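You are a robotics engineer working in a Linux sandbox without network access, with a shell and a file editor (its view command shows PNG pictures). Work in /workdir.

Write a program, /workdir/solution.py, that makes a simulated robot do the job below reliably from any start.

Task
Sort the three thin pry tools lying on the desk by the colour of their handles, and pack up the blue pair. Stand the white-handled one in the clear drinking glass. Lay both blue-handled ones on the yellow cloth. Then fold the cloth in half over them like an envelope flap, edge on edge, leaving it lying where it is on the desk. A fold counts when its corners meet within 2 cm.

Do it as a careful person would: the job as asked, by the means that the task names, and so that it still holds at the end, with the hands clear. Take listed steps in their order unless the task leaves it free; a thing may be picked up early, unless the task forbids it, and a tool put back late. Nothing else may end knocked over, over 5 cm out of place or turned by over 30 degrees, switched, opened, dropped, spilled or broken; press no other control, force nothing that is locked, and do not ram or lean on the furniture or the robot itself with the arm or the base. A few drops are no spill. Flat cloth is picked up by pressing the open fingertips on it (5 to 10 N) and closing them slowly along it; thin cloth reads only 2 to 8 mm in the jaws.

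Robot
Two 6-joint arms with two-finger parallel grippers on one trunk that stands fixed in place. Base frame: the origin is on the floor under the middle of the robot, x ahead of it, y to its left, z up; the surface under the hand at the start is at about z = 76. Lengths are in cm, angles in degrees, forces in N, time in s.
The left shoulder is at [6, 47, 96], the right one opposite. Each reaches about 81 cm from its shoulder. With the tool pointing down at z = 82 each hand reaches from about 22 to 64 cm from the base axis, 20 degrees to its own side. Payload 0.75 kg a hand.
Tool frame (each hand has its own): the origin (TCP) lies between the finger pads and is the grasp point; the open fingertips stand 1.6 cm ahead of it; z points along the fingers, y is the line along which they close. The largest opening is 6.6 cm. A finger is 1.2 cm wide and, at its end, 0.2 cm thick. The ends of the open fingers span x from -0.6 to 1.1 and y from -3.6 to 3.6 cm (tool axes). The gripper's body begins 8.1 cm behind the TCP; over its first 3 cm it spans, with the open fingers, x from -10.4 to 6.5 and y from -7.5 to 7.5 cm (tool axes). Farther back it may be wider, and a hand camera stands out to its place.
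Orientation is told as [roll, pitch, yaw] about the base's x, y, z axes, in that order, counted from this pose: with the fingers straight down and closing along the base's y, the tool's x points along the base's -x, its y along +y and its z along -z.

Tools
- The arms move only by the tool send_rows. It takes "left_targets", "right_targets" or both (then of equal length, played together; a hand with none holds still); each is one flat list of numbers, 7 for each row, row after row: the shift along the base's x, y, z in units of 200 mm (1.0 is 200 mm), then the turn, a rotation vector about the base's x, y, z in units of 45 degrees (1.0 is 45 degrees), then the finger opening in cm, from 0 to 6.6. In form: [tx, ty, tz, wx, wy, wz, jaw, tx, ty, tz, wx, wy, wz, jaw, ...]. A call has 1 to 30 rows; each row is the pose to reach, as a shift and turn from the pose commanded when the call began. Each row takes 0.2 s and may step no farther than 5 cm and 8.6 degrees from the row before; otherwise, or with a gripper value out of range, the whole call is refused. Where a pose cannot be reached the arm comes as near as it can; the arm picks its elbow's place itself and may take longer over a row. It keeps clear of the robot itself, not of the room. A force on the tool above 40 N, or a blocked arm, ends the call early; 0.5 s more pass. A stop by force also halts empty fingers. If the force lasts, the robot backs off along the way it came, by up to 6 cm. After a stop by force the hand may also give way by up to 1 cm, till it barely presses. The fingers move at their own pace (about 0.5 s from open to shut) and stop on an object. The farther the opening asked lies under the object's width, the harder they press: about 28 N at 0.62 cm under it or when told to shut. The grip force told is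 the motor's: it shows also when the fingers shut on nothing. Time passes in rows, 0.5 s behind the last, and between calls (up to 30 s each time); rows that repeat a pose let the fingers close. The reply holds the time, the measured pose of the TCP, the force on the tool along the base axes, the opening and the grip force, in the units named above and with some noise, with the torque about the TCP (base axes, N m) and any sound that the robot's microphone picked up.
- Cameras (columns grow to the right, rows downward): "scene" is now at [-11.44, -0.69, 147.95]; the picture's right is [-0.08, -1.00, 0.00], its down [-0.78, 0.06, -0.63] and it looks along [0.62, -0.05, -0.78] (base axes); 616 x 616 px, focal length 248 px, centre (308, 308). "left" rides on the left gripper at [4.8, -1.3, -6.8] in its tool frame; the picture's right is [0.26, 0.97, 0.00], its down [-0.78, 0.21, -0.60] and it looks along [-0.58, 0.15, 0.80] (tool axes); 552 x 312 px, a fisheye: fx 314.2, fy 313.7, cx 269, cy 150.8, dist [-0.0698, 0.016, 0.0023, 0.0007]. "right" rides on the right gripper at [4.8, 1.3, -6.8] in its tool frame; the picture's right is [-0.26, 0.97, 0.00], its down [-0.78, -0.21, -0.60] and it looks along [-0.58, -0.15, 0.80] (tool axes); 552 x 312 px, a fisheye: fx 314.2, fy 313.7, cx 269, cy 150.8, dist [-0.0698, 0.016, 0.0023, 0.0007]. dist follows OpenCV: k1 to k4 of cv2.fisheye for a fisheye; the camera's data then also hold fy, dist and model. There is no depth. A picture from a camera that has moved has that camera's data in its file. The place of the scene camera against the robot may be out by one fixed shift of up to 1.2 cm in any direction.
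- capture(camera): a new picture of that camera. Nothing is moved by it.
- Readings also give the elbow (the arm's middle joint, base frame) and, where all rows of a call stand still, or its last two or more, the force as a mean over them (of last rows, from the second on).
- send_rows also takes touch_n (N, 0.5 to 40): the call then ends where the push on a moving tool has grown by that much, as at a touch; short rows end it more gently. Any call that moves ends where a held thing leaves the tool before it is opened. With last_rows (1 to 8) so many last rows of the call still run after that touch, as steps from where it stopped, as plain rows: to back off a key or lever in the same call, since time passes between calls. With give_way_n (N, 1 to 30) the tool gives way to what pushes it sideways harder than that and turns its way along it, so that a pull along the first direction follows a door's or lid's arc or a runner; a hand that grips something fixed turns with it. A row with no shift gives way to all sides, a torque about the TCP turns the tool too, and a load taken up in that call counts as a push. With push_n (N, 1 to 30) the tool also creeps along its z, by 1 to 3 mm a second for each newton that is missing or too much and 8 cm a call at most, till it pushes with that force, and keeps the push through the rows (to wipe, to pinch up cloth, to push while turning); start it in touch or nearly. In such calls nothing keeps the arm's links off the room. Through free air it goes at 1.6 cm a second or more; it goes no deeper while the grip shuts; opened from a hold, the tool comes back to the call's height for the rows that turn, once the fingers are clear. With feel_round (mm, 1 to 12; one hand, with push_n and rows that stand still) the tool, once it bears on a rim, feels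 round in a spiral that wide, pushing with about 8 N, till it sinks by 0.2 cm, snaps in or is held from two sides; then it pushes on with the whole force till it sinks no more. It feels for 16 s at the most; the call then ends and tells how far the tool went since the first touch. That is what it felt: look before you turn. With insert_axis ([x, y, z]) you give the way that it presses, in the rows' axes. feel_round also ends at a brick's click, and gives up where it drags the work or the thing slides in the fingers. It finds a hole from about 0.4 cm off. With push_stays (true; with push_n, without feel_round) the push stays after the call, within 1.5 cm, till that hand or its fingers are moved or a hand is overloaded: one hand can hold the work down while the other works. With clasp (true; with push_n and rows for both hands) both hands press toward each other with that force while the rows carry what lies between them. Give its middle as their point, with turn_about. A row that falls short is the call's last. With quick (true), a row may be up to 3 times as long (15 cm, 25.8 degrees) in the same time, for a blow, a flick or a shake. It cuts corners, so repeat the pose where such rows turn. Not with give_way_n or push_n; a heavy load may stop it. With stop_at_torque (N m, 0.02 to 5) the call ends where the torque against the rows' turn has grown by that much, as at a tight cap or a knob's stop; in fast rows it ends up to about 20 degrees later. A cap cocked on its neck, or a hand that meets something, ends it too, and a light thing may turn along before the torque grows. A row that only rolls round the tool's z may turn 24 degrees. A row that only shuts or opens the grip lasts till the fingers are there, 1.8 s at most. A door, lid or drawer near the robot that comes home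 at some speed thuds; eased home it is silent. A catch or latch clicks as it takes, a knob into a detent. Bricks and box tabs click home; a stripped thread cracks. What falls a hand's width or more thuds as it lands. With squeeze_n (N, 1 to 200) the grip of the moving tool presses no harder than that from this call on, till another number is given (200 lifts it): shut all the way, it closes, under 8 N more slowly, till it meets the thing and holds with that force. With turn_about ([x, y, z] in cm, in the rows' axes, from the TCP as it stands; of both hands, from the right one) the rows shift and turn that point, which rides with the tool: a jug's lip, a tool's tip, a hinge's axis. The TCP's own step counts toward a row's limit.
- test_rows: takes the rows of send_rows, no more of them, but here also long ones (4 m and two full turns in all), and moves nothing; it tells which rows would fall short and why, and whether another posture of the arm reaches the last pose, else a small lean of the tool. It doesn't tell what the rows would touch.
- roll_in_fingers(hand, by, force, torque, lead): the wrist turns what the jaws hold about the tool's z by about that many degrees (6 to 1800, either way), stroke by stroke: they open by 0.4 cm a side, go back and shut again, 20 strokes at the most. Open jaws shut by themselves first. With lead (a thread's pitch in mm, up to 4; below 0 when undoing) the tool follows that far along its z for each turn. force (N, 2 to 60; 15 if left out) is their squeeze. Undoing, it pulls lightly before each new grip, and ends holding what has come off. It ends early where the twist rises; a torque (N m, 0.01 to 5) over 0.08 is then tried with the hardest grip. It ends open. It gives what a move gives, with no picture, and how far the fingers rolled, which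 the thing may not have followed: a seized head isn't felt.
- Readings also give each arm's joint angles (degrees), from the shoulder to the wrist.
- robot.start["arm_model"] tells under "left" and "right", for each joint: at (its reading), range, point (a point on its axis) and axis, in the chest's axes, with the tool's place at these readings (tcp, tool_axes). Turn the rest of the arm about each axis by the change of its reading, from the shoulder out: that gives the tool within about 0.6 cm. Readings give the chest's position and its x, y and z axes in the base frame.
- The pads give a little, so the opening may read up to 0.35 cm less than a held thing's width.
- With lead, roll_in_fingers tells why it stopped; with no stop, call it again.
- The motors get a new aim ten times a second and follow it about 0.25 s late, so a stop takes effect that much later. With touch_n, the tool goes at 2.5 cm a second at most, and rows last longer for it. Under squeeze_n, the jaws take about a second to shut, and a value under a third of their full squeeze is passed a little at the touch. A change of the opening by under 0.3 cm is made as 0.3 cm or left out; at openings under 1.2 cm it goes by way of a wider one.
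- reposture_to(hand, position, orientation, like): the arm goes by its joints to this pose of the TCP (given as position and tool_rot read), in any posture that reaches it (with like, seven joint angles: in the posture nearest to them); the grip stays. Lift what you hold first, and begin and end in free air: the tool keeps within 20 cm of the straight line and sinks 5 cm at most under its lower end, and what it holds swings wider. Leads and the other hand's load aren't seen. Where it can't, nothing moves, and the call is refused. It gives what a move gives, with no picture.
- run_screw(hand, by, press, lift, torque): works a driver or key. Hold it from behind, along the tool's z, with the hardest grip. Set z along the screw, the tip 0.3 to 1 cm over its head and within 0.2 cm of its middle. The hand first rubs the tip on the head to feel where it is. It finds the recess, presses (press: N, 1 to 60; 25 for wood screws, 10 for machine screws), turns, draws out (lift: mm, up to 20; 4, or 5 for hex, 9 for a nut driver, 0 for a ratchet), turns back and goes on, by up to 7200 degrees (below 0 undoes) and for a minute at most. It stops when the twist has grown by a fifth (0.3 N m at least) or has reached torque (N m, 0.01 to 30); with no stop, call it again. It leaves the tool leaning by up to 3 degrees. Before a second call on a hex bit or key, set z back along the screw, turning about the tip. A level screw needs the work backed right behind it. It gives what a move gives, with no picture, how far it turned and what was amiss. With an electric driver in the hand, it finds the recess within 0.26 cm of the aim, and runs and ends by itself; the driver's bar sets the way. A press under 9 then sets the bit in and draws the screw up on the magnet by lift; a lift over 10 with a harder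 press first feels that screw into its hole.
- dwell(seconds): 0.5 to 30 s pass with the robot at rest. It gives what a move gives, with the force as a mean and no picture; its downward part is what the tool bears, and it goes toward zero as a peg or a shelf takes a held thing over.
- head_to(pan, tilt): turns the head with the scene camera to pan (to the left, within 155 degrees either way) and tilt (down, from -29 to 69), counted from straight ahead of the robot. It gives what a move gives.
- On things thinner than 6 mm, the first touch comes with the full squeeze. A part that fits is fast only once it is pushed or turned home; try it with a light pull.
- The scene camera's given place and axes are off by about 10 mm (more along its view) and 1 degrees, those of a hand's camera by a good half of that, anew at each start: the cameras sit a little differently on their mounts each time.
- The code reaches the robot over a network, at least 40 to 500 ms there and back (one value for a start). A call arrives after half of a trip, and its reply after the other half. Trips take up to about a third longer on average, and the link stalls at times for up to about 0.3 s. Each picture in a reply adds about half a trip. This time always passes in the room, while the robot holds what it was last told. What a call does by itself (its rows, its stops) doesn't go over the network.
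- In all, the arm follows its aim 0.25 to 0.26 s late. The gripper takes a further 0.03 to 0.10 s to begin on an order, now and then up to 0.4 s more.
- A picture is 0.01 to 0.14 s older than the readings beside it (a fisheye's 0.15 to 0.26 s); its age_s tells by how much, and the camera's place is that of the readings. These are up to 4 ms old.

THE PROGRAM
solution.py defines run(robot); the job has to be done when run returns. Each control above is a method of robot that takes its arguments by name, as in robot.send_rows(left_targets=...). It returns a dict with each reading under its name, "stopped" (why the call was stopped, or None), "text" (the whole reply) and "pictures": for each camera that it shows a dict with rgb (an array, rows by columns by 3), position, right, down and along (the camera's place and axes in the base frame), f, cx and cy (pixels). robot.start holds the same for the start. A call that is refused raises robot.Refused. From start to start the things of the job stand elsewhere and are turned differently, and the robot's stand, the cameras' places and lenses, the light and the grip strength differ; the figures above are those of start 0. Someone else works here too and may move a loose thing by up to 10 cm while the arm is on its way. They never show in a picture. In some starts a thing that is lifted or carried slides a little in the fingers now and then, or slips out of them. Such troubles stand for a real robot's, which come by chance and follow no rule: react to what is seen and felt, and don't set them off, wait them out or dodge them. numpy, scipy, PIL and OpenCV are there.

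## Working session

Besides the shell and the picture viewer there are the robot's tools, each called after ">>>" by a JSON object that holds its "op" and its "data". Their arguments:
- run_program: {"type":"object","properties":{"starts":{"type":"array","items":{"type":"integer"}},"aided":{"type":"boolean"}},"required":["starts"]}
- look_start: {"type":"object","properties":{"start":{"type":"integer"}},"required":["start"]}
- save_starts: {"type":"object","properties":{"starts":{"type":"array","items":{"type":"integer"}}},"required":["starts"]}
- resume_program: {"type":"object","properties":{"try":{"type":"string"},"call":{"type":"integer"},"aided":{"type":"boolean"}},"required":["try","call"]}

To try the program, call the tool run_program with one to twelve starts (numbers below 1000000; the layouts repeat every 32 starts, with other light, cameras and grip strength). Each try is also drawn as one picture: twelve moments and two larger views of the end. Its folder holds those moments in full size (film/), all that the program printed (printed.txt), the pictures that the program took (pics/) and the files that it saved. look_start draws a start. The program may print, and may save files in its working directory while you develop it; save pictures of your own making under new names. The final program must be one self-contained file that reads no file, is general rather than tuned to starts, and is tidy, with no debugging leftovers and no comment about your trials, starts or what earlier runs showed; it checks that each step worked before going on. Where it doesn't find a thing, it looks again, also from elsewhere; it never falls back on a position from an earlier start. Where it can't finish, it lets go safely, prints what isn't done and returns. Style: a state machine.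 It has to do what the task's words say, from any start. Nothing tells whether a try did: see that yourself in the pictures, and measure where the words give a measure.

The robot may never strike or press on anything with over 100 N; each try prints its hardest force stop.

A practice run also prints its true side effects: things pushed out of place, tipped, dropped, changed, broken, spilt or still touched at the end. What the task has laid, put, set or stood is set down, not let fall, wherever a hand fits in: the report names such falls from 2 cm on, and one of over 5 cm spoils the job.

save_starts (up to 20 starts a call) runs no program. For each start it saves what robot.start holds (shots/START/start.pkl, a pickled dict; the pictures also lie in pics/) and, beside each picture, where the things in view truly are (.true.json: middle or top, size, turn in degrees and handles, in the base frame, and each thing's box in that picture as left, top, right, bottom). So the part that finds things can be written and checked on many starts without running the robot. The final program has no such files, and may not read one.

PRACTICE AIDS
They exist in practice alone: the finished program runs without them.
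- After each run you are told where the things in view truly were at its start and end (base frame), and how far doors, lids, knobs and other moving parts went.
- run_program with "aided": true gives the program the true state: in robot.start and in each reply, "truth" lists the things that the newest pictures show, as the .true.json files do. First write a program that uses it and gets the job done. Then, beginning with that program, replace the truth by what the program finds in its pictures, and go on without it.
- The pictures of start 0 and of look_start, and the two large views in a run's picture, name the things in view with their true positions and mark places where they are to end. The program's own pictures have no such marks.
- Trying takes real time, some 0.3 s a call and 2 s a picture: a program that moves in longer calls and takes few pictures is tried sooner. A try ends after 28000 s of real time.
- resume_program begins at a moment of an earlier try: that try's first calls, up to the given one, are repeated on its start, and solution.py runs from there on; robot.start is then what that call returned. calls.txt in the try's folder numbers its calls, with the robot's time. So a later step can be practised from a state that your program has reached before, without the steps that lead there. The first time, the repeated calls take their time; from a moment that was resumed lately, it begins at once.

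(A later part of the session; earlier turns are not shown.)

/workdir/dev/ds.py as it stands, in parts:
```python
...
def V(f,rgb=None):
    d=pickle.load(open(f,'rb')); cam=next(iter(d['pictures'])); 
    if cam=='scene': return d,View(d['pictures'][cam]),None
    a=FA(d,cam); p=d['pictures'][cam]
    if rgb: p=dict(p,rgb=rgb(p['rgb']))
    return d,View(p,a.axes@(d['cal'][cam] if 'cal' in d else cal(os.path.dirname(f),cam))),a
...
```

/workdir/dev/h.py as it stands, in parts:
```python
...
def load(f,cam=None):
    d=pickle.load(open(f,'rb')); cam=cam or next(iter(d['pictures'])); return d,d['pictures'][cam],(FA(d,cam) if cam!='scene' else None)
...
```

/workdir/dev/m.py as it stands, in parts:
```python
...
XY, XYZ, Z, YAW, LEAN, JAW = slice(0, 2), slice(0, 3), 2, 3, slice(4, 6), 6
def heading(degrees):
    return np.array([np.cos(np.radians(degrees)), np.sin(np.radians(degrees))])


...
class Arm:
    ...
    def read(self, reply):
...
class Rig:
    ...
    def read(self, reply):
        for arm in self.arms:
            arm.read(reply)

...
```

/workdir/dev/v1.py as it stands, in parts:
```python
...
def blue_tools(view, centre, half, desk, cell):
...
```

View /workdir/runs/078_start1440/film.png

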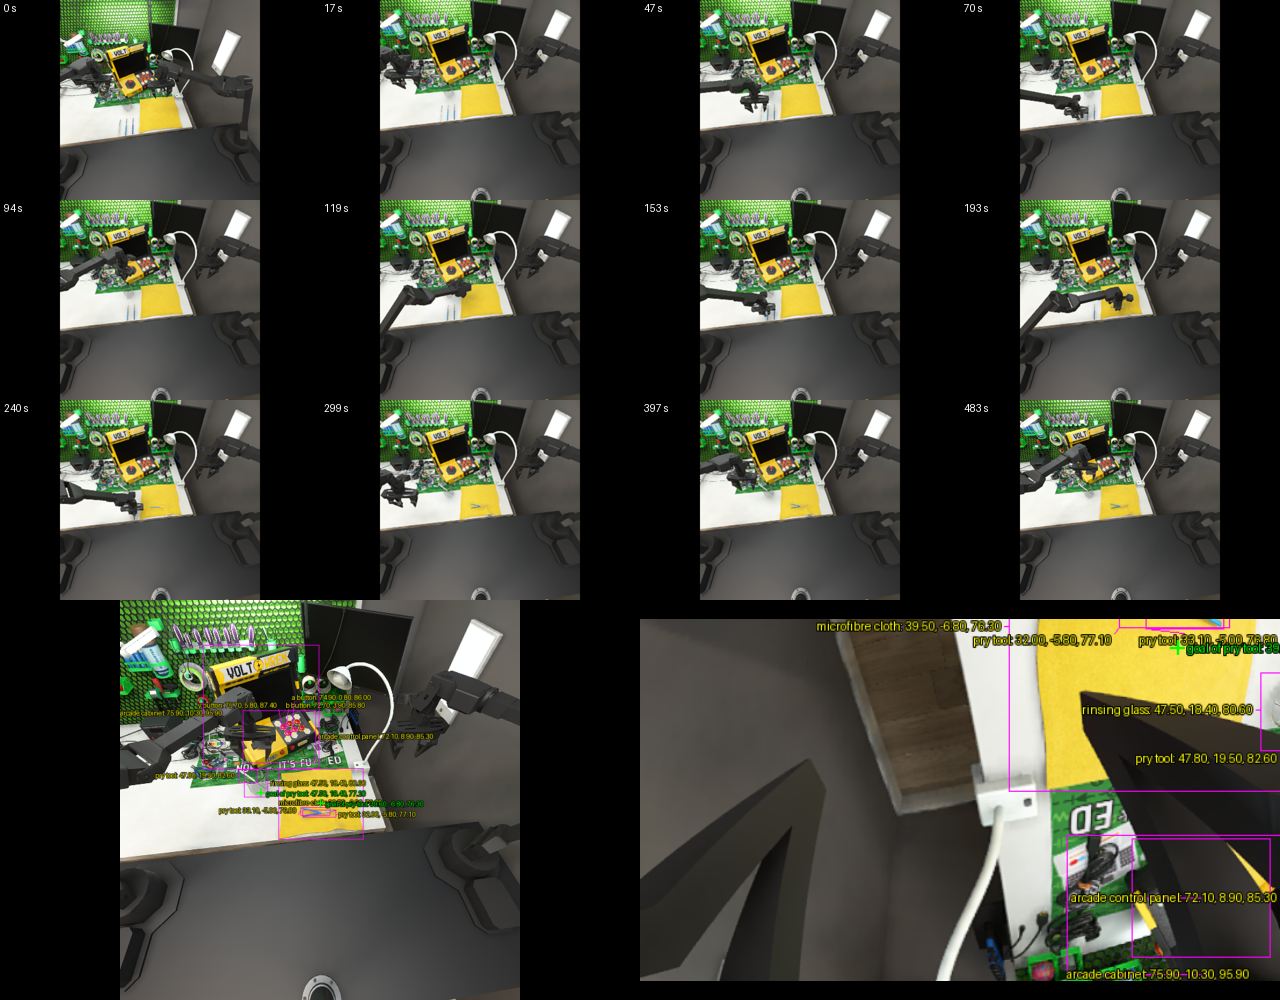

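```bash
cd /workdir; cat dev/ds.py; cat dev/v1.py; cat dev/v0.py
```

```text
"data set of hand views with the true flat tools"
import os,sys; os.chdir('/workdir'); exec(open('dev/h.py').read())
def V(f,rgb=None):
    d=pickle.load(open(f,'rb')); cam=next(iter(d['pictures'])); 
    if cam=='scene': return d,View(d['pictures'][cam]),None
    a=FA(d,cam); p=d['pictures'][cam]
    if rgb: p=dict(p,rgb=rgb(p['rgb']))
    return d,View(p,a.axes@(d['cal'][cam] if 'cal' in d else cal(os.path.dirname(f),cam))),a
def white_home(f):
    st=int(f.split('start')[1].split('/')[0])%32
    return (np.array([59.4,-32.6]),-45.) if st in(11,18) else (np.array([30.3,24.-5*(st==25)]),0.)
def shown(v,a,m,yaw):
    s=Plan(v,m,(7.2,0.8),76.35,0.2,yaw); return s.seen.all() and dark(s.blur(s.rgb,0.3)).mean()<0.02
if __name__=='__main__':
    out=[]
    for f in sorted(glob.glob('runs/*/cap_*_left.pkl')+glob.glob('runs/*/cap_*_right.pkl')):
        try: d,v,a=V(f)
        except Exception as e: continue
        m,yaw=white_home(f); T=[t for t in d.get('truth') or [] if t['name']=='pry tool']
        if T and yaw<0: pass
        w=[t for t in T if length(np.array(t['centre'][:2])-m)<0.7]
        if w and shown(v,a,m,yaw): out.append(f)
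    json.dump(out,open('dev/white.json','w')); print(len(out),len({f.split('/')[1].split('start')[1] for f in out}))


# ---------------------------------------------------------------- finding things

TOOL_LENGTH, HANDLE_LENGTH, TOOL_RADIUS = 13.4, 7.4, 0.35
GLASS_RADIUS, GLASS_HEIGHT, GLASS_FLOOR = 3.85, 9.2, 1.2
CLOTH_THICKNESS = 0.35


class Tool:
    """A pry tool lying flat; its yaw points from the handle to the blade."""

    def __init__(self, middle, yaw, score):
        self.middle, self.yaw, self.score = np.asarray(middle, float), yaw, score

    def point(self, from_butt):
        return self.middle + (from_butt - TOOL_LENGTH / 2) * heading(self.yaw)


def thin_lines(rgb, cell):
    """How clearly, from 0 to 1, each cell lies on a thin line that runs along the rows."""
    def cells(cm):
        return int(round(cm / cell))

    def smooth(image, cm):
        return cv2.GaussianBlur(image, (1, 0), 0.01, sigmaY=cm / cell)

    light = cv2.blur(np.log(rgb[..., ::2] + 30.0), (cells(1.2) | 1, 1))
    ridge = cv2.dilate(np.abs(smooth(light, 0.07) - smooth(light, 0.35)), np.ones((cells(0.6) | 1, 1), np.uint8))
    beside = np.roll(ridge, cells(1.5), 0), np.roll(ridge, -cells(1.5), 0)
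    level = smooth(light, 0.2)
    step = np.abs(np.roll(level, cells(1.0), 0) - np.roll(level, -cells(1.0), 0))
    clear = ridge - 1.5 * np.minimum(*beside) - 0.25 * step - 0.003
    return np.clip(np.maximum(clear[..., 0], clear[..., 1]) / 0.015, 0.0, 1.0)


def blue_tools(view, centre, half, desk, cell):
    plan = Plan(view, centre, half, desk + TOOL_RADIUS, cell)
    blue = plan.blur(blueness(plan.rgb), 0.06) * plan.seen
    parts, _ = ndimage.label(blue > 0.2, np.ones((3, 3)))
    tools = []
    for label, box in enumerate(ndimage.find_objects(parts), 1):
        inside = parts[box] == label
        if inside.sum() * cell ** 2 < 1.0:
            continue
        points = plan.xy[box][inside & (blue[box] > 0.45 * blue[box][inside].max())]
        middle = points.mean(axis=0)
        spread, axes = np.linalg.eigh(np.cov(points.T))
        width, extent = np.sqrt(12.0 * np.abs(spread))
        handles = 1 if width * extent < 7.6 else 2      # two that touch show as one patch
        cut_off = not plan.seen[ndimage.binary_dilation(parts == label, iterations=2)].all()
        if not ((2.8 if cut_off else 4.5) < extent < 7.0 + 2.5 * handles and width < 1.5 * handles):
            continue
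        strip = Plan(view, middle, (11.0, 2.5), desk + TOOL_RADIUS, 0.1, bearing(axes[:, 1]))
        line = (thin_lines(strip.rgb, strip.cell) * strip.seen)[np.abs(strip.across) < 0.25].max(axis=0)
        blade = {sign: line[np.abs(sign * strip.along - extent / 2 - 3.0) < 2.3].mean() for sign in (-1, 1)}
        sign = max(blade, key=blade.get)
        joint = middle + sign * axes[:, 1] * extent / 2
        tools += handles * [Tool(joint - sign * axes[:, 1] * (HANDLE_LENGTH - TOOL_LENGTH / 2),
                                 bearing(sign * axes[:, 1]), blade[sign] - blade[-sign])]
    return tools


def white_tool_along(view, middle, yaw, desk):
    """Fits a white-handled tool to a line seen near the given one."""
    best = None
    for turn in np.arange(-6.0, 6.1, 1.0):
        strip = Plan(view, middle, (12.0, 2.5), desk + TOOL_RADIUS, 0.05, yaw + turn)
        known = strip.seen & ~dark(strip.blur(strip.rgb, 0.3))
        light = np.log(strip.rgb[..., 2] + 30.0)
        body = np.abs(strip.along) < TOOL_LENGTH / 2
        bands = light - cv2.blur(light, (1, strip.cells(1.0) | 1))
        sharp = np.abs(cv2.blur(bands * known, (strip.cells(5.0) | 1, 1))) ** 2
        sharp = ndimage.gaussian_filter1d(sharp[:, body].mean(axis=1), 0.2 / strip.cell)
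        row = np.argmax(sharp * (np.abs(strip.across) < 0.8))
        if best is None or sharp[row] > best[0]:
            best = sharp[row], strip, known, light, row, yaw + turn
    _, strip, known, light, row, yaw = best
    off = np.abs(strip.across - strip.across[row])
    sides = [np.abs(strip.across - strip.across[row] - side) < 0.3 for side in (-1.1, 1.1)]
    beside = body & known[sides[0] | sides[1]].all(axis=0)
    left, right = (np.log(strip.rgb[side].mean(axis=0) + 30.0) for side in sides)
    if beside.sum() * strip.cell < 3.0 or np.percentile(np.abs(left - right).max(axis=1)[beside], 65) > 0.15:
        return None
    known = known[off < 0.6].all(axis=0)
    line = thin_lines(strip.rgb, strip.cell)[off < 0.15].max(axis=0)
    bar = light[off < 0.2].mean(axis=0) - light[(off > 0.38) & (off < 0.65)].mean(axis=0)
    paler = np.ptp(left + right, axis=1) / 2 - np.ptp(np.log(strip.rgb[off < 0.2].mean(axis=0) + 30.0), axis=1)
    bar = np.clip(bar / 0.06, -1.0, 1.0) + 2.0 * np.clip(paler - 0.3, 0.0, 0.6)
    fits = []
    for sign in (-1.0, 1.0):
        for offset in np.arange(-3.0, 3.01, 0.1):
            s = sign * (strip.along - offset) + TOOL_LENGTH / 2
            handle, blade = known & (s > 0) & (s < HANDLE_LENGTH), known & (s > HANDLE_LENGTH) & (s < TOOL_LENGTH)
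            beyond = known & (np.abs(s - TOOL_LENGTH / 2 - np.sign(s) * (TOOL_LENGTH / 2 + 1.5)) < 1.2)
            if min(handle.sum(), blade.sum()) * strip.cell > 3.0:
                score = (0.3 * line[handle].mean() + 0.4 * line[blade].mean()
                         + 0.2 * (bar[handle].mean() - bar[blade].mean()) - line[beyond].sum() * strip.cell / 6.0)
                fits.append((score, sign, offset, strip.rgb[off < 0.2][:, handle].reshape(-1, 3)))
    if not fits:
        return None
    score, sign, offset, colours = max(fits, key=lambda fit: fit[0])
    colour = np.percentile(colours, 30, axis=0)
    if colour.min() < max(0.72 * colour.max(), 0.65 * np.percentile(strip.rgb[strip.seen].max(axis=1), 75)):
        return None
    middle = middle + offset * heading(yaw) + strip.across[row] * heading(yaw + 90.0)
    return Tool(middle, wrap(yaw + 90.0 - 90.0 * sign), score)


def white_tools(view, centre, half, desk):
    plan = Plan(view, centre, half, desk + TOOL_RADIUS, 0.1)
    size = len(plan.along)
    usable = plan.seen & ~dark(plan.blur(plan.rgb, 0.3)) & (plan.blur(blueness(plan.rgb), 0.4) < 0.1)
    layers = np.dstack([plan.rgb, usable]).astype(np.float32)
    lines = []
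    for yaw in np.arange(0.0, 180.0, 4.0):
        turn = cv2.getRotationMatrix2D((size // 2, size // 2), yaw, 1.0)
        turned = cv2.warpAffine(layers, turn, (size, size), borderMode=cv2.BORDER_CONSTANT)
        line = thin_lines(turned[..., :3], plan.cell) * cv2.erode(turned[..., 3], np.ones((9, 1), np.uint8))
        score = (2.0 * cv2.blur(line, (plan.cells(TOOL_LENGTH), 5))
                 - 1.3 * cv2.blur(line, (plan.cells(1.3 * TOOL_LENGTH), 5)))
        for _ in range(2):
            _, peak, _, (column, row) = cv2.minMaxLoc(score)
            middle = centre + plan.along[column] * heading(yaw) + plan.across[row] * heading(yaw + 90.0)
            lines.append((peak, middle, yaw))
            cv2.circle(score, (column, row), plan.cells(3.0), 0.0, -1)
    distinct = []
    for peak, middle, yaw in sorted(lines, key=lambda found: -found[0]):
        if peak > 0.35 and len(distinct) < 6 and all(length(middle - other) > 2.0 for other, _ in distinct):
            distinct.append((middle, yaw))
    tools = [white_tool_along(view, middle, yaw, desk) for middle, yaw in distinct]
    return sorted((tool for tool in tools if tool), key=lambda tool: -tool.score)


def glass_rim(view, centre, half, desk):
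    """The middle of the ring that looks most like the glass's rim, and how much of the ring shows."""
    plan = Plan(view, centre, half + GLASS_RADIUS + 0.5, desk + GLASS_HEIGHT, 0.1)
    light = np.log(plan.rgb[..., 1] + 30.0)
    known = (plan.seen & ~ndimage.binary_dilation(dark(plan.blur(plan.rgb, 0.35)), iterations=4)).astype(np.float32)
    light = plan.blur(light, 0.09)
    xx, yy, xy = (cv2.Sobel(light, cv2.CV_32F, *order, ksize=3) / 4.0 for order in ((2, 0), (0, 2), (1, 1)))
    margin = plan.cells(GLASS_RADIUS + 0.5)
    angles = np.arange(0.0, 360.0, 5.0)
    ridges = []
    for c, s in map(heading, angles[:len(angles) // 2]):
        across = c * c * xx + 2 * c * s * xy + s * s * yy
        along = s * s * xx - 2 * c * s * xy + c * c * yy
        ridges.append(np.clip((across - 2.0 * np.abs(along)) / 0.012, 0.0, 1.0) * known)
    best = (None, 0.0)
    for radius in GLASS_RADIUS + np.arange(-0.3, 0.31, 0.075):
        votes = weight = 0.0
        for index, angle in enumerate(angles):
            dx, dy = np.round(radius / plan.cell * heading(angle)).astype(int)
            part = np.s_[margin + dy:len(light) - margin + dy, margin + dx:len(light) - margin + dx]
            votes = votes + ridges[index % len(ridges)][part]
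            weight = weight + known[part]
        share = votes / np.maximum(weight, 0.7 * len(angles))
        row, column = np.unravel_index(np.argmax(share), share.shape)
        if share[row, column] > best[1]:
            best = (plan.xy[margin + row, margin + column], float(share[row, column]))
    return best


def behind_glass(view, point, glass, desk):
    """Whether a view shows a point of the desk through the glass."""
    shares = np.linspace(0.0, GLASS_HEIGHT / (view.origin[Z] - desk), 8)
    return any(length(point + share * (view.origin[XY] - point) - glass) < GLASS_RADIUS + 0.7 for share in shares)


def bar_across_rim(view, glass, toward, desk):
    """How clearly a pale bar reaches out of the glass over its rim, about toward a bearing; 1 is clear.

    In glaring light only the gap that it makes in the dark rim shows, which counts half.
    """
    best = 0.0
    for angle in toward + np.arange(-70.0, 71.0, 2.5):
        for turn in np.arange(-30.0, 31.0, 7.5):
            on_rim = glass + GLASS_RADIUS * heading(angle)
            strip = Plan(view, on_rim, (2.6, 1.0), desk + GLASS_HEIGHT, 0.07, angle + turn)
            light = np.log(strip.rgb[..., 2] + 30.0)
            bands = light - cv2.blur(light, (1, strip.cells(0.7) | 1))
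            bands = bands[np.abs(strip.across) < 0.55]
            inner, outer = (np.median(bands[:, sign * strip.along > 0.4], axis=1) for sign in (-1, 1))
            rim = light[:, np.abs(strip.along) < 0.4].min(axis=1)
            gap = min(rim[np.abs(strip.across) < 0.2].mean() - rim[sign * strip.across > 0.6].mean()
                      for sign in (-1, 1))
            if strip.seen.all():
                best = max(best, min(inner.std() / 0.02, outer.std() / 0.02, gap / 0.3), gap / 0.6)
    return best


# ---------------------------------------------------------------- pictures

def balanced(rgb):
    """The picture with its colour cast taken out, judged by its brightest pale parts."""
    low, high = rgb.min(axis=-1), rgb.max(axis=-1)
    pale = (low > 0.7 * high) & (high > 120.0)
    if pale.mean() < 0.02:
        return rgb
    white = np.median(rgb[pale & (low >= np.median(low[pale]))], axis=0)
    return rgb * (white.mean() / white)


class View:
    """A picture together with the camera that took it, shifted and turned to where that truly sits."""

    def __init__(self, picture, shift=0.0, turn=np.eye(3)):
        self.rgb = balanced(np.asarray(picture["rgb"], np.float32))
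        self.origin = np.array(picture["position"], float) + shift
        self.axes = turn @ np.array([picture[key] for key in ("right", "down", "along")], float)
        self.focal = np.array([picture["f"], picture.get("fy", picture["f"])])
        self.centre = np.array([picture["cx"], picture["cy"]])
        self.dist = picture.get("dist")

    def pixels(self, points):
        local = (np.asarray(points, float) - self.origin) @ self.axes.T
        if self.dist is None:
            scale = 1.0 / np.maximum(local[..., 2], 1e-3)
        else:
            radius = np.hypot(local[..., 0], local[..., 1]) + 1e-9
            angle = np.minimum(np.arctan2(radius, local[..., 2]), 1.5)
            scale = angle * np.polyval([*self.dist[::-1], 1.0], angle ** 2) / radius
        return local[..., :2] * scale[..., None] * self.focal + self.centre

    def sample(self, points):
        """The colours at a grid of points in the room, and which of the points are in the picture."""
        pixels = self.pixels(points).astype(np.float32)
        inside = np.all((pixels >= 0) & (pixels <= np.array(self.rgb.shape[1::-1]) - 1), axis=-1)
        return cv2.remap(self.rgb, pixels, None, cv2.INTER_LINEAR, borderMode=cv2.BORDER_REPLICATE), inside


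class Plan:
    """A level rectangle of the room as a view shows it, drawn to scale; its columns run along the yaw."""

    def __init__(self, view, centre, half, z, cell, yaw=0.0):
        self.cell = cell
        self.along, self.across = (np.arange(-round(h / cell), round(h / cell) + 1) * cell
                                   for h in np.broadcast_to(half, 2))
        self.xy = (np.asarray(centre[:2]) + self.along[None, :, None] * heading(yaw)
                   + self.across[:, None, None] * heading(yaw + 90.0))
        self.rgb, self.seen = view.sample(np.dstack([self.xy, np.full(self.xy.shape[:2], z)]))

    def cells(self, cm):
        return max(1, int(round(cm / self.cell)))

    def blur(self, image, cm):
        return cv2.GaussianBlur(image, (0, 0), cm / self.cell)


def yellow(rgb):
    red, green, blue = np.moveaxis(rgb, -1, 0)
    return (red > 70) & (green < 1.1 * red) & (green > 0.58 * red) & (blue < 0.58 * green)


def blueness(rgb):
    red, green, blue = np.moveaxis(rgb, -1, 0)
    return np.minimum(blue - red, 3.0 * (blue - 0.85 * green)) / (blue + 25.0)


def dark(rgb):
    return rgb.max(axis=-1) < 75


def camera_shift(view, arm):
    """How far a hand's camera sits from its given place, in the tool frame, judged by the fingertips."""
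    brightness = cv2.GaussianBlur(view.rgb[..., :2].max(axis=-1), (0, 0), 0.8)
    tips, found = [], []
    for side in (-1.0, 1.0):
        tip = arm.tcp + arm.axes @ [0.4, side * (arm.gap / 2 + 0.05), FINGERTIP[2]]
        expected = view.pixels(tip)
        outward = view.pixels(tip + arm.axes @ [0.3, -0.1 * side, 0.3]) - expected
        rows, columns = np.indices(brightness.shape)
        window = np.hypot(columns - expected[0], rows - expected[1]) < 80
        finger, ground = np.percentile(brightness[window], [4, 70])
        parts, _ = ndimage.label(ndimage.binary_opening(brightness < 0.6 * finger + 0.4 * ground))
        shape = np.isin(parts, [p for p in np.unique(parts[-1]) if p]) & window
        if ground < finger + 50 or not shape.any():
            return None
        points = np.argwhere(shape)[:, ::-1]
        apex = points[np.argmax(points @ outward)]
        if not 0.03 < shape[np.hypot(columns - apex[0], rows - apex[1]) < 14].mean() < 0.36:
            return None
        tips.append(tip)
        found.append(apex + outward / length(outward))
    fit = optimize.least_squares(lambda s: (view.pixels(np.array(tips) - arm.axes @ s) - found).ravel(), np.zeros(3))
    return fit.x if np.abs(fit.fun).max() < 4.0 and length(fit.x) < 3.0 else None
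```

```bash
cd /workdir; python3 - <<'E'
import pickle,glob,numpy as np
from PIL import Image
fs=[glob.glob(f'runs/078_start1440/cap_{n:02d}_*')[0] for n in (18,19,20,24,25,26)]
ims=[]
for f in fs:
    d=pickle.load(open(f,'rb'))
    print(f,type(d),list(d.keys()) if isinstance(d,dict) else len(d))
    for t in d['truth']:
        if 'pry' in t['name']: print('   ',{k:v for k,v in t.items() if k!='box'})
    ims.append(d['rgb'] if 'rgb' in d else d['pic']['rgb'])
W=np.vstack([np.hstack(ims[:3]),np.hstack(ims[3:])])
Image.fromarray(W).save('/workdir/dev/tmp_a.png')
E
```

```text
runs/078_start1440/cap_18_pick_left.pkl <class 'dict'> ['stopped', 'text', 'time_s', 'left_position', 'left_tool_rot', 'left_ft_force', 'left_mean force', 'left_wrist_torque', 'left_finger_gap', 'left_finger_force', 'left_joint angles', 'left_elbow', 'right_position', 'right_tool_rot', 'right_ft_force', 'right_mean force', 'right_wrist_torque', 'right_finger_gap', 'right_finger_force', 'right_joint angles', 'right_elbow', "left joints allow a turn about the tool's z of", 'chest position', 'chest axes', 'head pan, tilt', 'truth', 'pictures', 'taken', 'cal']
    {'name': 'pry tool', 'centre': [47.8, 19.5, 82.6], 'size': [0.7, 0.7, 13.5], 'yaw': 128.0, 'tilt': 38, 'foot_top_z': [77.0, 88.3]}
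    {'name': 'pry tool', 'centre': [30.3, 19.0, 76.4], 'size': [0.7, 0.7, 13.5], 'yaw': -90.0, 'tilt': 90, 'foot_top_z': [76.0, 76.7]}
    {'name': 'pry tool', 'centre': [30.3, 14.0, 76.4], 'size': [0.7, 0.7, 13.5], 'yaw': -90.0, 'tilt': 90, 'foot_top_z': [76.0, 76.7]}Traceback (most recent call last):
  File "<stdin>", line 10, in <module>
KeyError: 'pic'
```

```bash
cd /workdir; python3 - <<'E'
import pickle,glob,numpy as np
from PIL import Image
fs=[glob.glob(f'runs/078_start1440/cap_{n:02d}_*')[0] for n in (18,19,20,24,25,26)]
ims=[]
for f in fs:
    d=pickle.load(open(f,'rb'))
    print(f,d['left_position'],d['left_tool_rot'],d['left_finger_gap'])
    for t in d['truth']:
        if 'pry' in t['name']: print('   ',{k:v for k,v in t.items() if k not in('box','size','name')})
    ims.append(d['pictures']['left']['rgb'])
W=np.vstack([np.hstack(ims[:3]),np.hstack(ims[3:])])
Image.fromarray(W).save('/workdir/dev/tmp_a.png')
E
cat runs/078_start1440/calls.txt | sed -n '1,3p'; wc -l runs/078_start1440/calls.txt
```

```text
runs/078_start1440/cap_18_pick_left.pkl [27.27, 19.24, 79.68] [-0.2, -0.8, 5.8] 4.01
    {'centre': [47.8, 19.5, 82.6], 'yaw': 128.0, 'tilt': 38, 'foot_top_z': [77.0, 88.3]}
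    {'centre': [30.3, 19.0, 76.4], 'yaw': -90.0, 'tilt': 90, 'foot_top_z': [76.0, 76.7]}
    {'centre': [30.3, 14.0, 76.4], 'yaw': -90.0, 'tilt': 90, 'foot_top_z': [76.0, 76.7]}
runs/078_start1440/cap_19_layblue_left.pkl [31.81, -2.88, 82.0] [-0.7, -0.4, -89.7] 0.55
    {'centre': [32.1, -5.2, 80.0], 'yaw': 179.0, 'tilt': 83, 'foot_top_z': [78.8, 81.3]}
    {'centre': [30.3, 14.0, 76.4], 'yaw': -90.0, 'tilt': 90, 'foot_top_z': [76.0, 76.7]}
runs/078_start1440/cap_20_checkblue_left.pkl [28.23, 0.38, 90.36] [-1.6, 9.3, -90.2] 6.59
    {'centre': [47.8, 19.5, 82.6], 'yaw': 128.0, 'tilt': 38, 'foot_top_z': [77.0, 88.3]}
    {'centre': [31.7, -5.0, 76.8], 'yaw': 178.0, 'tilt': 89, 'foot_top_z': [76.2, 77.4]}
    {'centre': [30.3, 14.0, 76.4], 'yaw': -90.0, 'tilt': 90, 'foot_top_z': [76.0, 76.7]}
runs/078_start1440/cap_24_pick_left.pkl [27.14, 14.29, 79.75] [-0.5, -0.9, 4.6] 4.01
    {'centre': [47.8, 19.5, 82.6], 'yaw': 128.0, 'tilt': 38, 'foot_top_z': [77.0, 88.3]}
    {'centre': [31.7, -5.0, 76.8], 'yaw': 178.0, 'tilt': 89, 'foot_top_z': [76.2, 77.4]}
    {'centre': [30.3, 14.0, 76.4], 'yaw': -90.0, 'tilt': 90, 'foot_top_z': [76.0, 76.7]}
runs/078_start1440/cap_25_layblue_left.pkl [31.69, -2.91, 81.93] [-0.8, -0.3, -89.9] 0.57
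    {'centre': [31.7, -5.0, 76.8], 'yaw': 178.0, 'tilt': 89, 'foot_top_z': [76.2, 77.4]}
    {'centre': [32.0, -5.3, 79.9], 'yaw': 178.0, 'tilt': 82, 'foot_top_z': [78.6, 81.2]}
runs/078_start1440/cap_26_checkblue_left.pkl [28.2, 0.58, 90.21] [-1.8, 9.2, -90.0] 6.59
    {'centre': [47.8, 19.5, 82.6], 'yaw': 128.0, 'tilt': 38, 'foot_top_z': [77.0, 88.3]}
    {'centre': [33.1, -5.0, 76.8], 'yaw': 159.0, 'tilt': 88, 'foot_top_z': [76.1, 77.4]}
    {'centre': [32.0, -5.8, 77.1], 'yaw': -177.0, 'tilt': 92, 'foot_top_z': [76.4, 77.8]}
1 1.7 s send_rows
2 4.2 s send_rows
3 4.6 s capture
352 runs/078_start1440/calls.txt
```

View /workdir/dev/tmp_a.png

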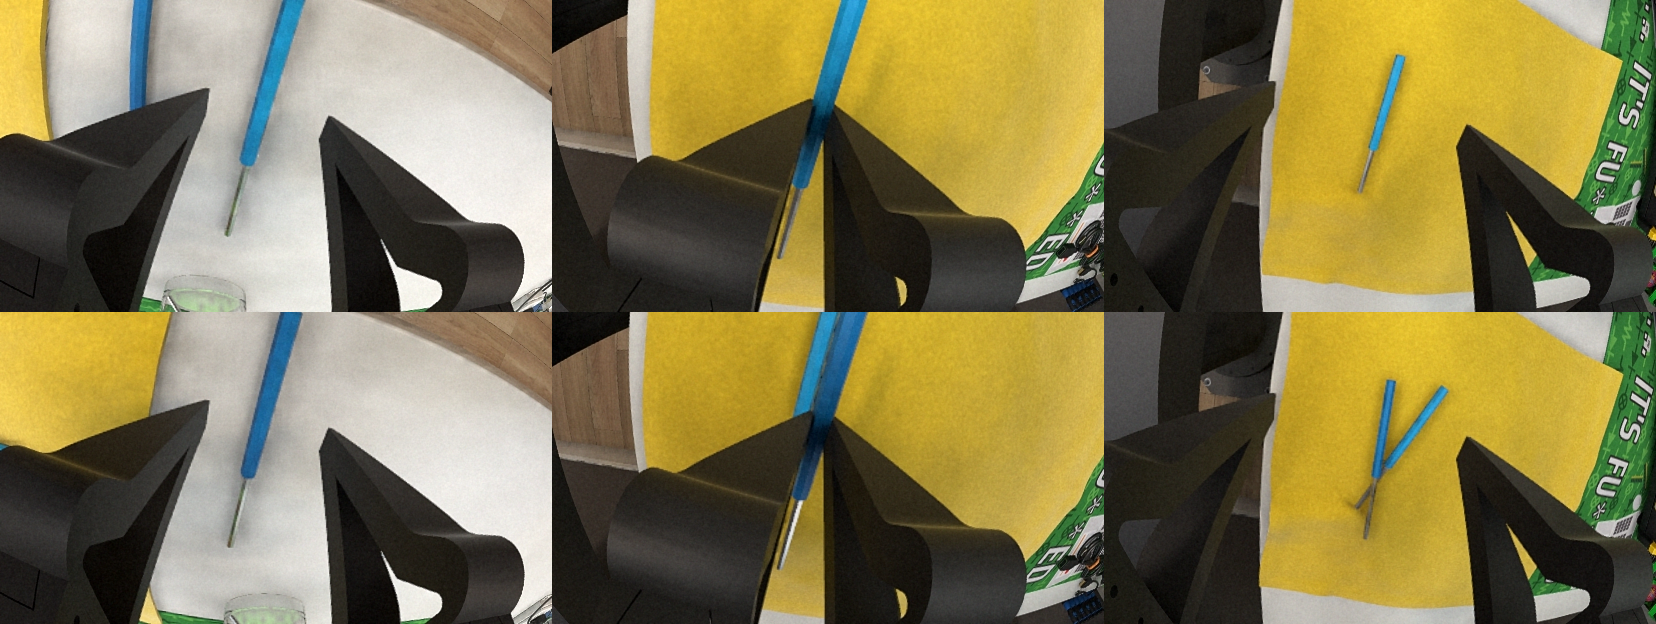

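```bash
cd /workdir; cat dev/h.py; cat dev/d.py | head -80; python3 - <<'E'
exec(open('dev/ds.py').read().split("if __name__")[0])
import glob
for n in (20,26):
    f=glob.glob(f'runs/078_start1440/cap_{n:02d}_*')[0]
    d,v,a=V(f)
    print([ (t['name'],t.get('own_corners')) for t in d['truth'] if 'cloth' in t['name']])
    for t in blue_tools(v,np.array([30.5,-4.]),18.0,76.4,0.1): print(n,t.middle,t.yaw,t.score)
E
```

```text
"harness: loads m.py + v*.py and captures"
import pickle,glob,os,sys,json,time
exec(''.join(open(f'/workdir/dev/{n}.py').read() for n in ('m','v0','v1','v2') if os.path.exists(f'/workdir/dev/{n}.py')))
np.set_printoptions(precision=2, suppress=True, linewidth=200)
class FA:
    def __init__(s,d,side):
        s.side=side; s.aim=pose((0,0),0,0); Arm.read(s,d)
def load(f,cam=None):
    d=pickle.load(open(f,'rb')); cam=cam or next(iter(d['pictures'])); return d,d['pictures'][cam],(FA(d,cam) if cam!='scene' else None)
def name(f): return f.split('/')[-2].replace('_start',':')+':'+os.path.basename(f)[4:-4]
_cal={}
def cal(run,side):
    if (run,side) not in _cal:
        S=[]
        for f in sorted(glob.glob(f'{run}/cap_*_{side}.pkl')):
            d,p,a=load(f)
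            if a.gap>6:
                s=camera_shift(View(p),a)
                if s is not None: S.append(s)
        _cal[run,side]=np.median(S,0) if S else np.zeros(3)
    return _cal[run,side]
def view(f):
    d,p,a=load(f)
    return d,(View(p,a.axes@cal(os.path.dirname(f),a.side)) if a else View(p)),a
def u8(im): return np.ascontiguousarray(np.clip(im,0,255).astype(np.uint8)[...,::-1]) if im.ndim==3 else cv2.cvtColor(np.clip(im,0,255).astype(np.uint8),cv2.COLOR_GRAY2BGR)
def mont(ims,cols,labels=None):
    H=max(i.shape[0] for i in ims); W=max(i.shape[1] for i in ims); out=np.zeros((H*(-(-len(ims)//cols)),W*cols,3),np.uint8)
    for k,i in enumerate(ims):
        y,x=k//cols*H,k%cols*W; out[y:y+i.shape[0],x:x+i.shape[1]]=i
        if labels: cv2.putText(out,labels[k],(x+2,y+11),0,0.38,(0,0,255),1)
    cv2.imwrite('/workdir/dev/a.png',out)

import pickle, os, sys
np.set_printoptions(precision=1, suppress=True, linewidth=200)
def ticket(kind):
    for i in range(100):
        try: os.mkdir(f'/workdir/dev/tick/{kind}{i}'); return i
        except FileExistsError: pass
class Spy:
    def __init__(s,r): s.r=r; s.start=r.start; s.Refused=r.Refused; s.last=r.start; s.n=0; s.job=None; s.truth=None
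    def __getattr__(s,k): return getattr(s.r,k)
    def send_rows(s,**k): s.last=s.r.send_rows(**k); return s.last
    def capture(s,camera):
        r=s.r.capture(camera=camera); f=sys._getframe(1)
        while f.f_code.co_name in('look','look_from','see_scene','<genexpr>','<dictcomp>'): f=f.f_back
        s.truth=r.get('truth')
        pickle.dump({**s.last,**r,'cal':{a.side:a.camera_shift for a in s.job.rig.arms}},open(f"cap_{s.n:02d}_{f.f_code.co_name.replace('_','')}_{camera}.pkl",'wb')); s.n+=1
        return r
def report(job,tag):
    job.robot.capture(camera='scene'); T=job.robot.truth
    if not T: return
    for t in T:
        if 'cloth' in t['name']:
            c=np.array(t['own_corners']); f=job.cloth.ahead; E=np.array([[*heading(f),0],[*heading(f+90),0],[0,0,1]])
            if tag=='pinched': print(*[f'g{a.gap}/{g.askew:.0f}/{g.inset:.1f}' for a,g in job.grips.items()],end=' '); job.c0=getattr(job,'c0',np.array([t for t in job.robot.start['truth'] if 'cloth' in t['name']][0]['own_corners']) if any('cloth' in t['name'] for t in job.robot.start['truth']) else c)
            elif tag=='arch': print('arch',np.array([(E@(c[k]-job.c0[k]))[0] for k in (0,1)]),E@(c[2]-c[1]) if job.landed else '',end=' ')
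            elif tag=='held': print(tag,E@(c[3]-c[0]),E@(c[2]-c[1]),'tip',*[(E@(c[3 if g.side>0 else 2]-a.at[XYZ]))[:2] for a,g in job.grips.items()],end=' ')
            else: print(tag,E@(c[3]-c[0]),E@(c[2]-c[1]),round(length(c[3]-c[0]),1),round(length(c[2]-c[1]),1),'drag',(E@(c[0]-job.c0[0]))[:2],(E@(c[1]-job.c0[1]))[:2],end=' ')
def hook(name,after):
    old=getattr(Job,name)
    def new(self,*a):
        r=old(self,*a); after(self); return r
    new.__name__=name; setattr(Job,name,new)
_pinch=Job.pinch
def pinched(self,arm,grip): _pinch(self,arm,grip); self.robot.capture(camera=arm.side)
Job.pinch=pinched
hook('pinch_corners',lambda j:report(j,'pinched'))
hook('carry_flap',lambda j:report(j,'arch'))
hook('land_flap',lambda j:report(j,'held'))
hook('release_flap',lambda j:report(j,'LAID'))
_press=Rig.press
def press(self,arm,spot,force):
    L=[]; sh=self.shift
    def shift(a,by,**k): sh(a,by,**k); L.append(np.r_[a.at[XYZ]-spot,a.lag[Z],a.force])
    self.shift=shift
    try:
        _press(self,arm,spot,force)
        if force>5: self.robot.capture(camera=arm.side)
    finally:
        del self.shift; open('press.txt','a').write(f'{arm.side} {spot} yaw {arm.aim[YAW]:.0f} lean {length(arm.aim[LEAN]):.0f}\n'+np.array2string(np.array(L),precision=2)+'\n')
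Rig.press=press
_ease=Rig.ease
def ease(self,arm):
    z=arm.at[Z]; _ease(self,arm); self.ez=z
Rig.ease=ease
_exp=Job.expect_held
def exp(self):
    _exp(self)
Job.expect_held=exp
_steer=Rig.steer
def steer(self,goals,*a,**k):
    pl=self.play
    def play(p): pl(p); self.fmax=max(getattr(self,'fmax',0),*[a.force[2] for a in p])
    self.play=play
    try: _steer(self,goals,*a,**k)
    finally:
        del self.play
        if k:
            arm=next(iter(goals)); self.robot.capture(camera='scene'); T=[t for t in self.robot.truth or [] if 'pry' in t['name'] and t['tilt']<60]
            print('foot',T[0]['foot_top_z'][0] if T else '?',arm.at[XYZ]-goals[arm],arm.force,end=' ')
Rig.steer=steer
hook('finish',lambda j:print('fmax',getattr(j.rig,'fmax',0)))
def aligned(j):
    T=[np.array(t['own_corners']) for t in j.robot.start.get('truth') or [] if 'cloth' in t['name']]
    if T: c=j.cloth; print('al',round(np.degrees(Rotation.from_matrix(j.scene_turn).magnitude()),1),round(max(length(T[0][k,:2]-q) for k,q in enumerate((c.near_corner(1),c.near_corner(-1),c.far_corner(-1),c.far_corner(1)))),1),end=' ')
hook('align_scene_camera',aligned)
_gp=Job.grasp_pose
def gp(self,h,y):
    q=_gp(self,h,y)
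    if length(q[LEAN])>1: print(f'lean{q[LEAN]@heading(y):.0f}',end=' ')
    return q
[('microfibre cloth', [[23.4, 10.2, 76.3], [23.3, -21.8, 76.4], [55.1, -23.4, 76.5], [55.7, 8.7, 76.7]])]
20 [30.28 -5.86] -90.68243117266519 0.7278814
[('microfibre cloth', [[23.2, 10.2, 76.3], [23.0, -21.5, 76.4], [54.9, -23.4, 76.5], [55.4, 8.8, 76.8]])]
```

```bash
cd /workdir; cat > dev/q5.py <<'E'
exec(open('/workdir/dev/ds.py').read().split("if __name__")[0])
R=[]
for run in sorted(glob.glob('runs/0[4-7]*_start*')):
    fs=sorted(glob.glob(run+'/cap_*_layblue_*.pkl')); cs=sorted(glob.glob(run+'/cap_*_checkblue_*.pkl'))
    if len(fs)!=2 or len(cs)!=2: continue
    try:
        d0,_,a0=V(fs[0]); d1,_,a1=V(fs[1]); d,v,a=V(cs[0])
    except Exception as e: continue
    st=int(run.split('start')[1])%32; u=heading(-45. if st in (11,18) else 0.)
    u=heading(a0.at[YAW]+90.) if heading(a0.at[YAW]+90.)@u>0 else heading(a0.at[YAW]-90.)
    T=blue_tools(v,a0.at[XY],12.0,76.4,0.1)
    if len(T)!=1: continue
    R.append(((T[0].middle-a0.at[XY])@u,(a1.at[XY]-a0.at[XY])@u,run))
R.sort()
print(len(R),np.percentile([r[0] for r in R],[0,1,5,25,50,75,95,99,100]))
for r in R[:8]+R[-4:]: print(np.round(r[:2],2),r[2])
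print([r for r in R if r[1]>-2])
E
python3 dev/q5.py
```

```text
139 [-1.52 -1.32 -0.68  0.13  0.4   0.6   0.85  0.99  1.05]
[-1.52 -0.12] runs/078_start1440
[-1.38 -3.21] runs/049_start301
[-1.21 -2.97] runs/049_start512
[-1.09 -3.03] runs/049_start502
[-1.06 -2.93] runs/049_start516
[-0.84 -3.23] runs/078_start1444
[-0.76 -3.05] runs/049_start513
[-0.67 -3.01] runs/078_start1443
[ 0.88 -2.91] runs/065_start459
[ 0.94 -2.85] runs/065_start902
[ 1.02 -2.93] runs/047_start331
[ 1.05 -2.83] runs/078_start1446
[(np.float64(-1.5179439746698606), np.float64(-0.12297569502525175), 'runs/078_start1440')]
```

```bash
cd /workdir; sed -n 300,365p dev/t.py; cat dev/v2.py; ls runs/077_start2016/pics | head -50
```

```text
        seen = set()
        for distance, height in ((5.0, 5.0 + swing.lift), (swing.short + 0.8, 2.4 + 0.6 * swing.lift), (0.0, 2.3)):
            for arm, grip in grips.items():
                outward = cloth.ahead + 135.0 * grip.side
                found = cloth_corner(rig.look(arm), grip.target, outward, CLOTH_TOP, by_finger=False)
                if found and length(found[0] - grip.target) < (2.0 if arm in seen else 5.0):
                    grip.target = found[0]
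                    seen.add(arm)
            rig.steer({arm: np.r_[grip.before_target(cloth, swing, distance), DESK + height]
                       for arm, grip in grips.items()}, 0.7)
        self.expect_corners()
        return self.release_flap

    def release_flap(self):
        rig, grips = self.rig, self.grips
        rig.grip(grips, [0.6, 1.2, 1.8, 2.4, 3.0, 3.0])
        self.landed += [grip.side for grip in grips.values()]
        rig.play({arm: glide(arm.aim, arm.drawn_in(changed(arm.aim, z=arm.aim[Z] + 8.0)), 1.0) for arm in grips})
        return self.check_cloth

    def check_fold(self):
        if not self.landed:
            self.see_cloth()
            raise Setback("the cloth is not as it was")
        if len(self.landed) == 2 and is_folded(self.see_scene(), self.cloth.size, DESK):
            self.todo.pop(0)
        return None

    # ------------------------------------------------------------ looking

    def see_scene(self):
        return View(self.robot.capture(camera="scene")["pictures"]["scene"], turn=self.scene_turn)

    def see_cloth(self):
        """Turns the head to the spread cloth and notes where it lies."""
        for pan in (None, 0.0, -40.0, 40.0, -80.0, 80.0):
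            if pan is not None:
                self.robot.head_to(pan=pan, tilt=50.0)
            scene = self.see_scene()
            corners = find_cloth(scene, DESK)
            if corners is None:
                continue
            sight = np.r_[corners.mean(axis=0), DESK] - scene.origin
            if sight @ scene.axes[2] < 0.998 * length(sight):
                self.robot.head_to(pan=bearing(sight), tilt=bearing([length(sight[XY]), -sight[Z]]))
                scene = self.see_scene()
                corners = find_cloth(scene, DESK)
            if corners is not None:
                self.cloth = Cloth(corners)
                return scene
        raise Setback("the cloth is not to be seen")

    def check_camera(self, arm):
        """Measures where a hand's camera sits, with the fingertips against the bright cloth."""
        yaw = bearing(self.cloth.middle - arm.shoulder[XY])
        for back, height in ((6.0, LOW + 1.0), (9.0, LOW), (4.0, LOW - 2.0)):
            hover = arm.drawn_in(pose(self.cloth.middle - back * heading(yaw), height, yaw))
            if length(hover[XY] - self.cloth.middle) < self.cloth.size / 2 - 3.0:
                shift = camera_shift(self.rig.look_from(arm, hover, CLEAR), arm)
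                if shift is not None:
                    arm.camera_shift = shift
                    return

    def note_tool_spot(self, scene):
        cloth = self.cloth
        blue = [tool.middle for tool in blue_tools(scene, cloth.middle, 45.0, DESK, 0.15)]


def find_cloth(view, desk):
    """The corners of the largest solid yellow patch on the desk, counterclockwise, or None."""
    plan = Plan(view, (40.0, 0.0), (60.0, 110.0), desk + CLOTH_THICKNESS, 0.25)
    patch = ndimage.binary_fill_holes(yellow(plan.rgb) & plan.seen)
    disc = cv2.getStructuringElement(cv2.MORPH_ELLIPSE, (plan.cells(2.5) | 1,) * 2)
    parts, count = ndimage.label(cv2.morphologyEx(patch.astype(np.uint8), cv2.MORPH_OPEN, disc))
    best = (None, 0.0)
    for label in range(1, count + 1):
        points = plan.xy[parts == label].astype(np.float32)
        box = cv2.minAreaRect(points)
        area = len(points) * plan.cell ** 2
        solid = area / max(np.prod(box[1]), 1.0)
        if area > 250.0 and solid > 0.75 and max(box[1]) < 45.0 and area * solid ** 4 > best[1]:
            best = (cv2.boxPoints(box).astype(float), area * solid ** 4)
    return best[0]


def is_square(corners):
    sides = np.linalg.norm(np.roll(corners, 1, axis=0) - corners, axis=1)
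    return sides.min() > 0.88 * sides.max()


def trailing_corner(view, middle, ahead, size, desk):
    """The corner of a part-folded cloth that still points out beyond the fold, or None."""
    plan = Plan(view, middle, 0.75 * size, desk + CLOTH_THICKNESS, 0.2, ahead)
    parts, _ = ndimage.label(ndimage.binary_opening(yellow(plan.rgb) & plan.seen, iterations=2))
    near_half = parts[np.abs(plan.across) < size / 4][:, np.abs(plan.along + size / 4) < size / 4]
    if not near_half.any():
        return None
    cloth = parts == 1 + np.argmax(np.bincount(near_half.ravel())[1:])
    rows = np.flatnonzero(cloth.sum(axis=1) > plan.cells(size / 4))
    if len(rows) < plan.cells(size / 2):
        return None
    far = len(plan.along) - 1 - np.argmax(cloth[rows, ::-1], axis=1)
    tip = int(np.median(np.flatnonzero(far == far.max())))
    if far[tip] - np.percentile(far, 30) < plan.cells(2.5) or min(tip, len(rows) - tip) < plan.cells(3.0):
        return None
    return plan.xy[rows[tip], far[tip]]


def is_folded(view, size, desk):
    """Whether the cloth shows as a plain rectangle of half its size, with no tool and no loose edge on it."""
    corners = find_cloth(view, desk)
    if corners is None:
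        return False
    short, long = sorted(np.diff(corners[:3], axis=0), key=length)
    plan = Plan(view, corners.mean(axis=0), (length(long) / 2 - 2.5, length(short) / 2 - 2.5),
                desk + CLOTH_THICKNESS, 0.2, bearing(long))
    shade = ndimage.gaussian_filter(plan.rgb[..., :2].mean(axis=2), (1, 3))
    crease = np.percentile(1.0 - shade / ndimage.grey_closing(shade, size=(plan.cells(1.8), 1)), 99)
    return (abs(length(short) / size - 0.5) < 0.09 and length(long) > 0.9 * size
            and yellow(plan.rgb).mean() > 0.995 and crease < 0.08)


def cloth_corner(view, near, outward, z, half=5.0, by_finger=True):
    """The tip of the cloth farthest along a bearing and the way that it points, or None where it is hidden."""
    plan = Plan(view, near, half, z, 0.05, outward)
    cloth = ndimage.binary_opening(yellow(plan.rgb) & plan.seen, iterations=2)
    parts, count = ndimage.label(cloth)
    inner = np.bincount(parts[:, plan.along < 0.0].ravel(), minlength=count + 1)[1:]
    if not count or inner.max() * plan.cell ** 2 < 2.0:
        return None
    rows, columns = np.nonzero(parts == 1 + np.argmax(inner))
    tip = columns >= columns.max() - 2
    point = plan.xy[rows[tip], columns[tip]].mean(axis=0) + 0.15 * heading(outward)
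    around = Plan(view, point, 0.4, z, 0.05, outward)
    behind = Plan(view, point - 1.2 * heading(outward), 0.35, z, 0.05, outward)
    if (columns.max() > len(plan.along) - 4 or not around.seen.all() or by_finger and finger(around.rgb).mean() > 0.1
            or yellow(behind.rgb).mean() < 0.7):
        return None
    body = plan.xy[rows, columns]
    return point, bearing(point - body[np.linalg.norm(body - point, axis=1) < 3.0].mean(axis=0))


def finger(rgb):
    return dark(rgb) & (rgb[..., 1] < 1.25 * rgb[..., 0] + 8.0)
000_left.json
000_left.png
000_right.json
000_right.png
000_scene.json
000_scene.png
003_scene.json
003_scene.png
005_scene.json
005_scene.png
008_right.json
008_right.png
015_left.json
015_left.png
019_left.json
019_left.png
022_left.json
022_left.png
026_left.json
026_left.png
029_left.json
029_left.png
033_left.json
033_left.png
037_left.json
037_left.png
044_left.json
044_left.png
050_left.json
050_left.png
055_left.json
055_left.png
059_left.json
059_left.png
066_left.json
066_left.png
072_left.json
072_left.png
093_left.json
093_left.png
123_left.json
123_left.png
127_left.json
127_left.png
130_left.json
130_left.png
137_left.json
137_left.png
143_left.json
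143_left.png
```

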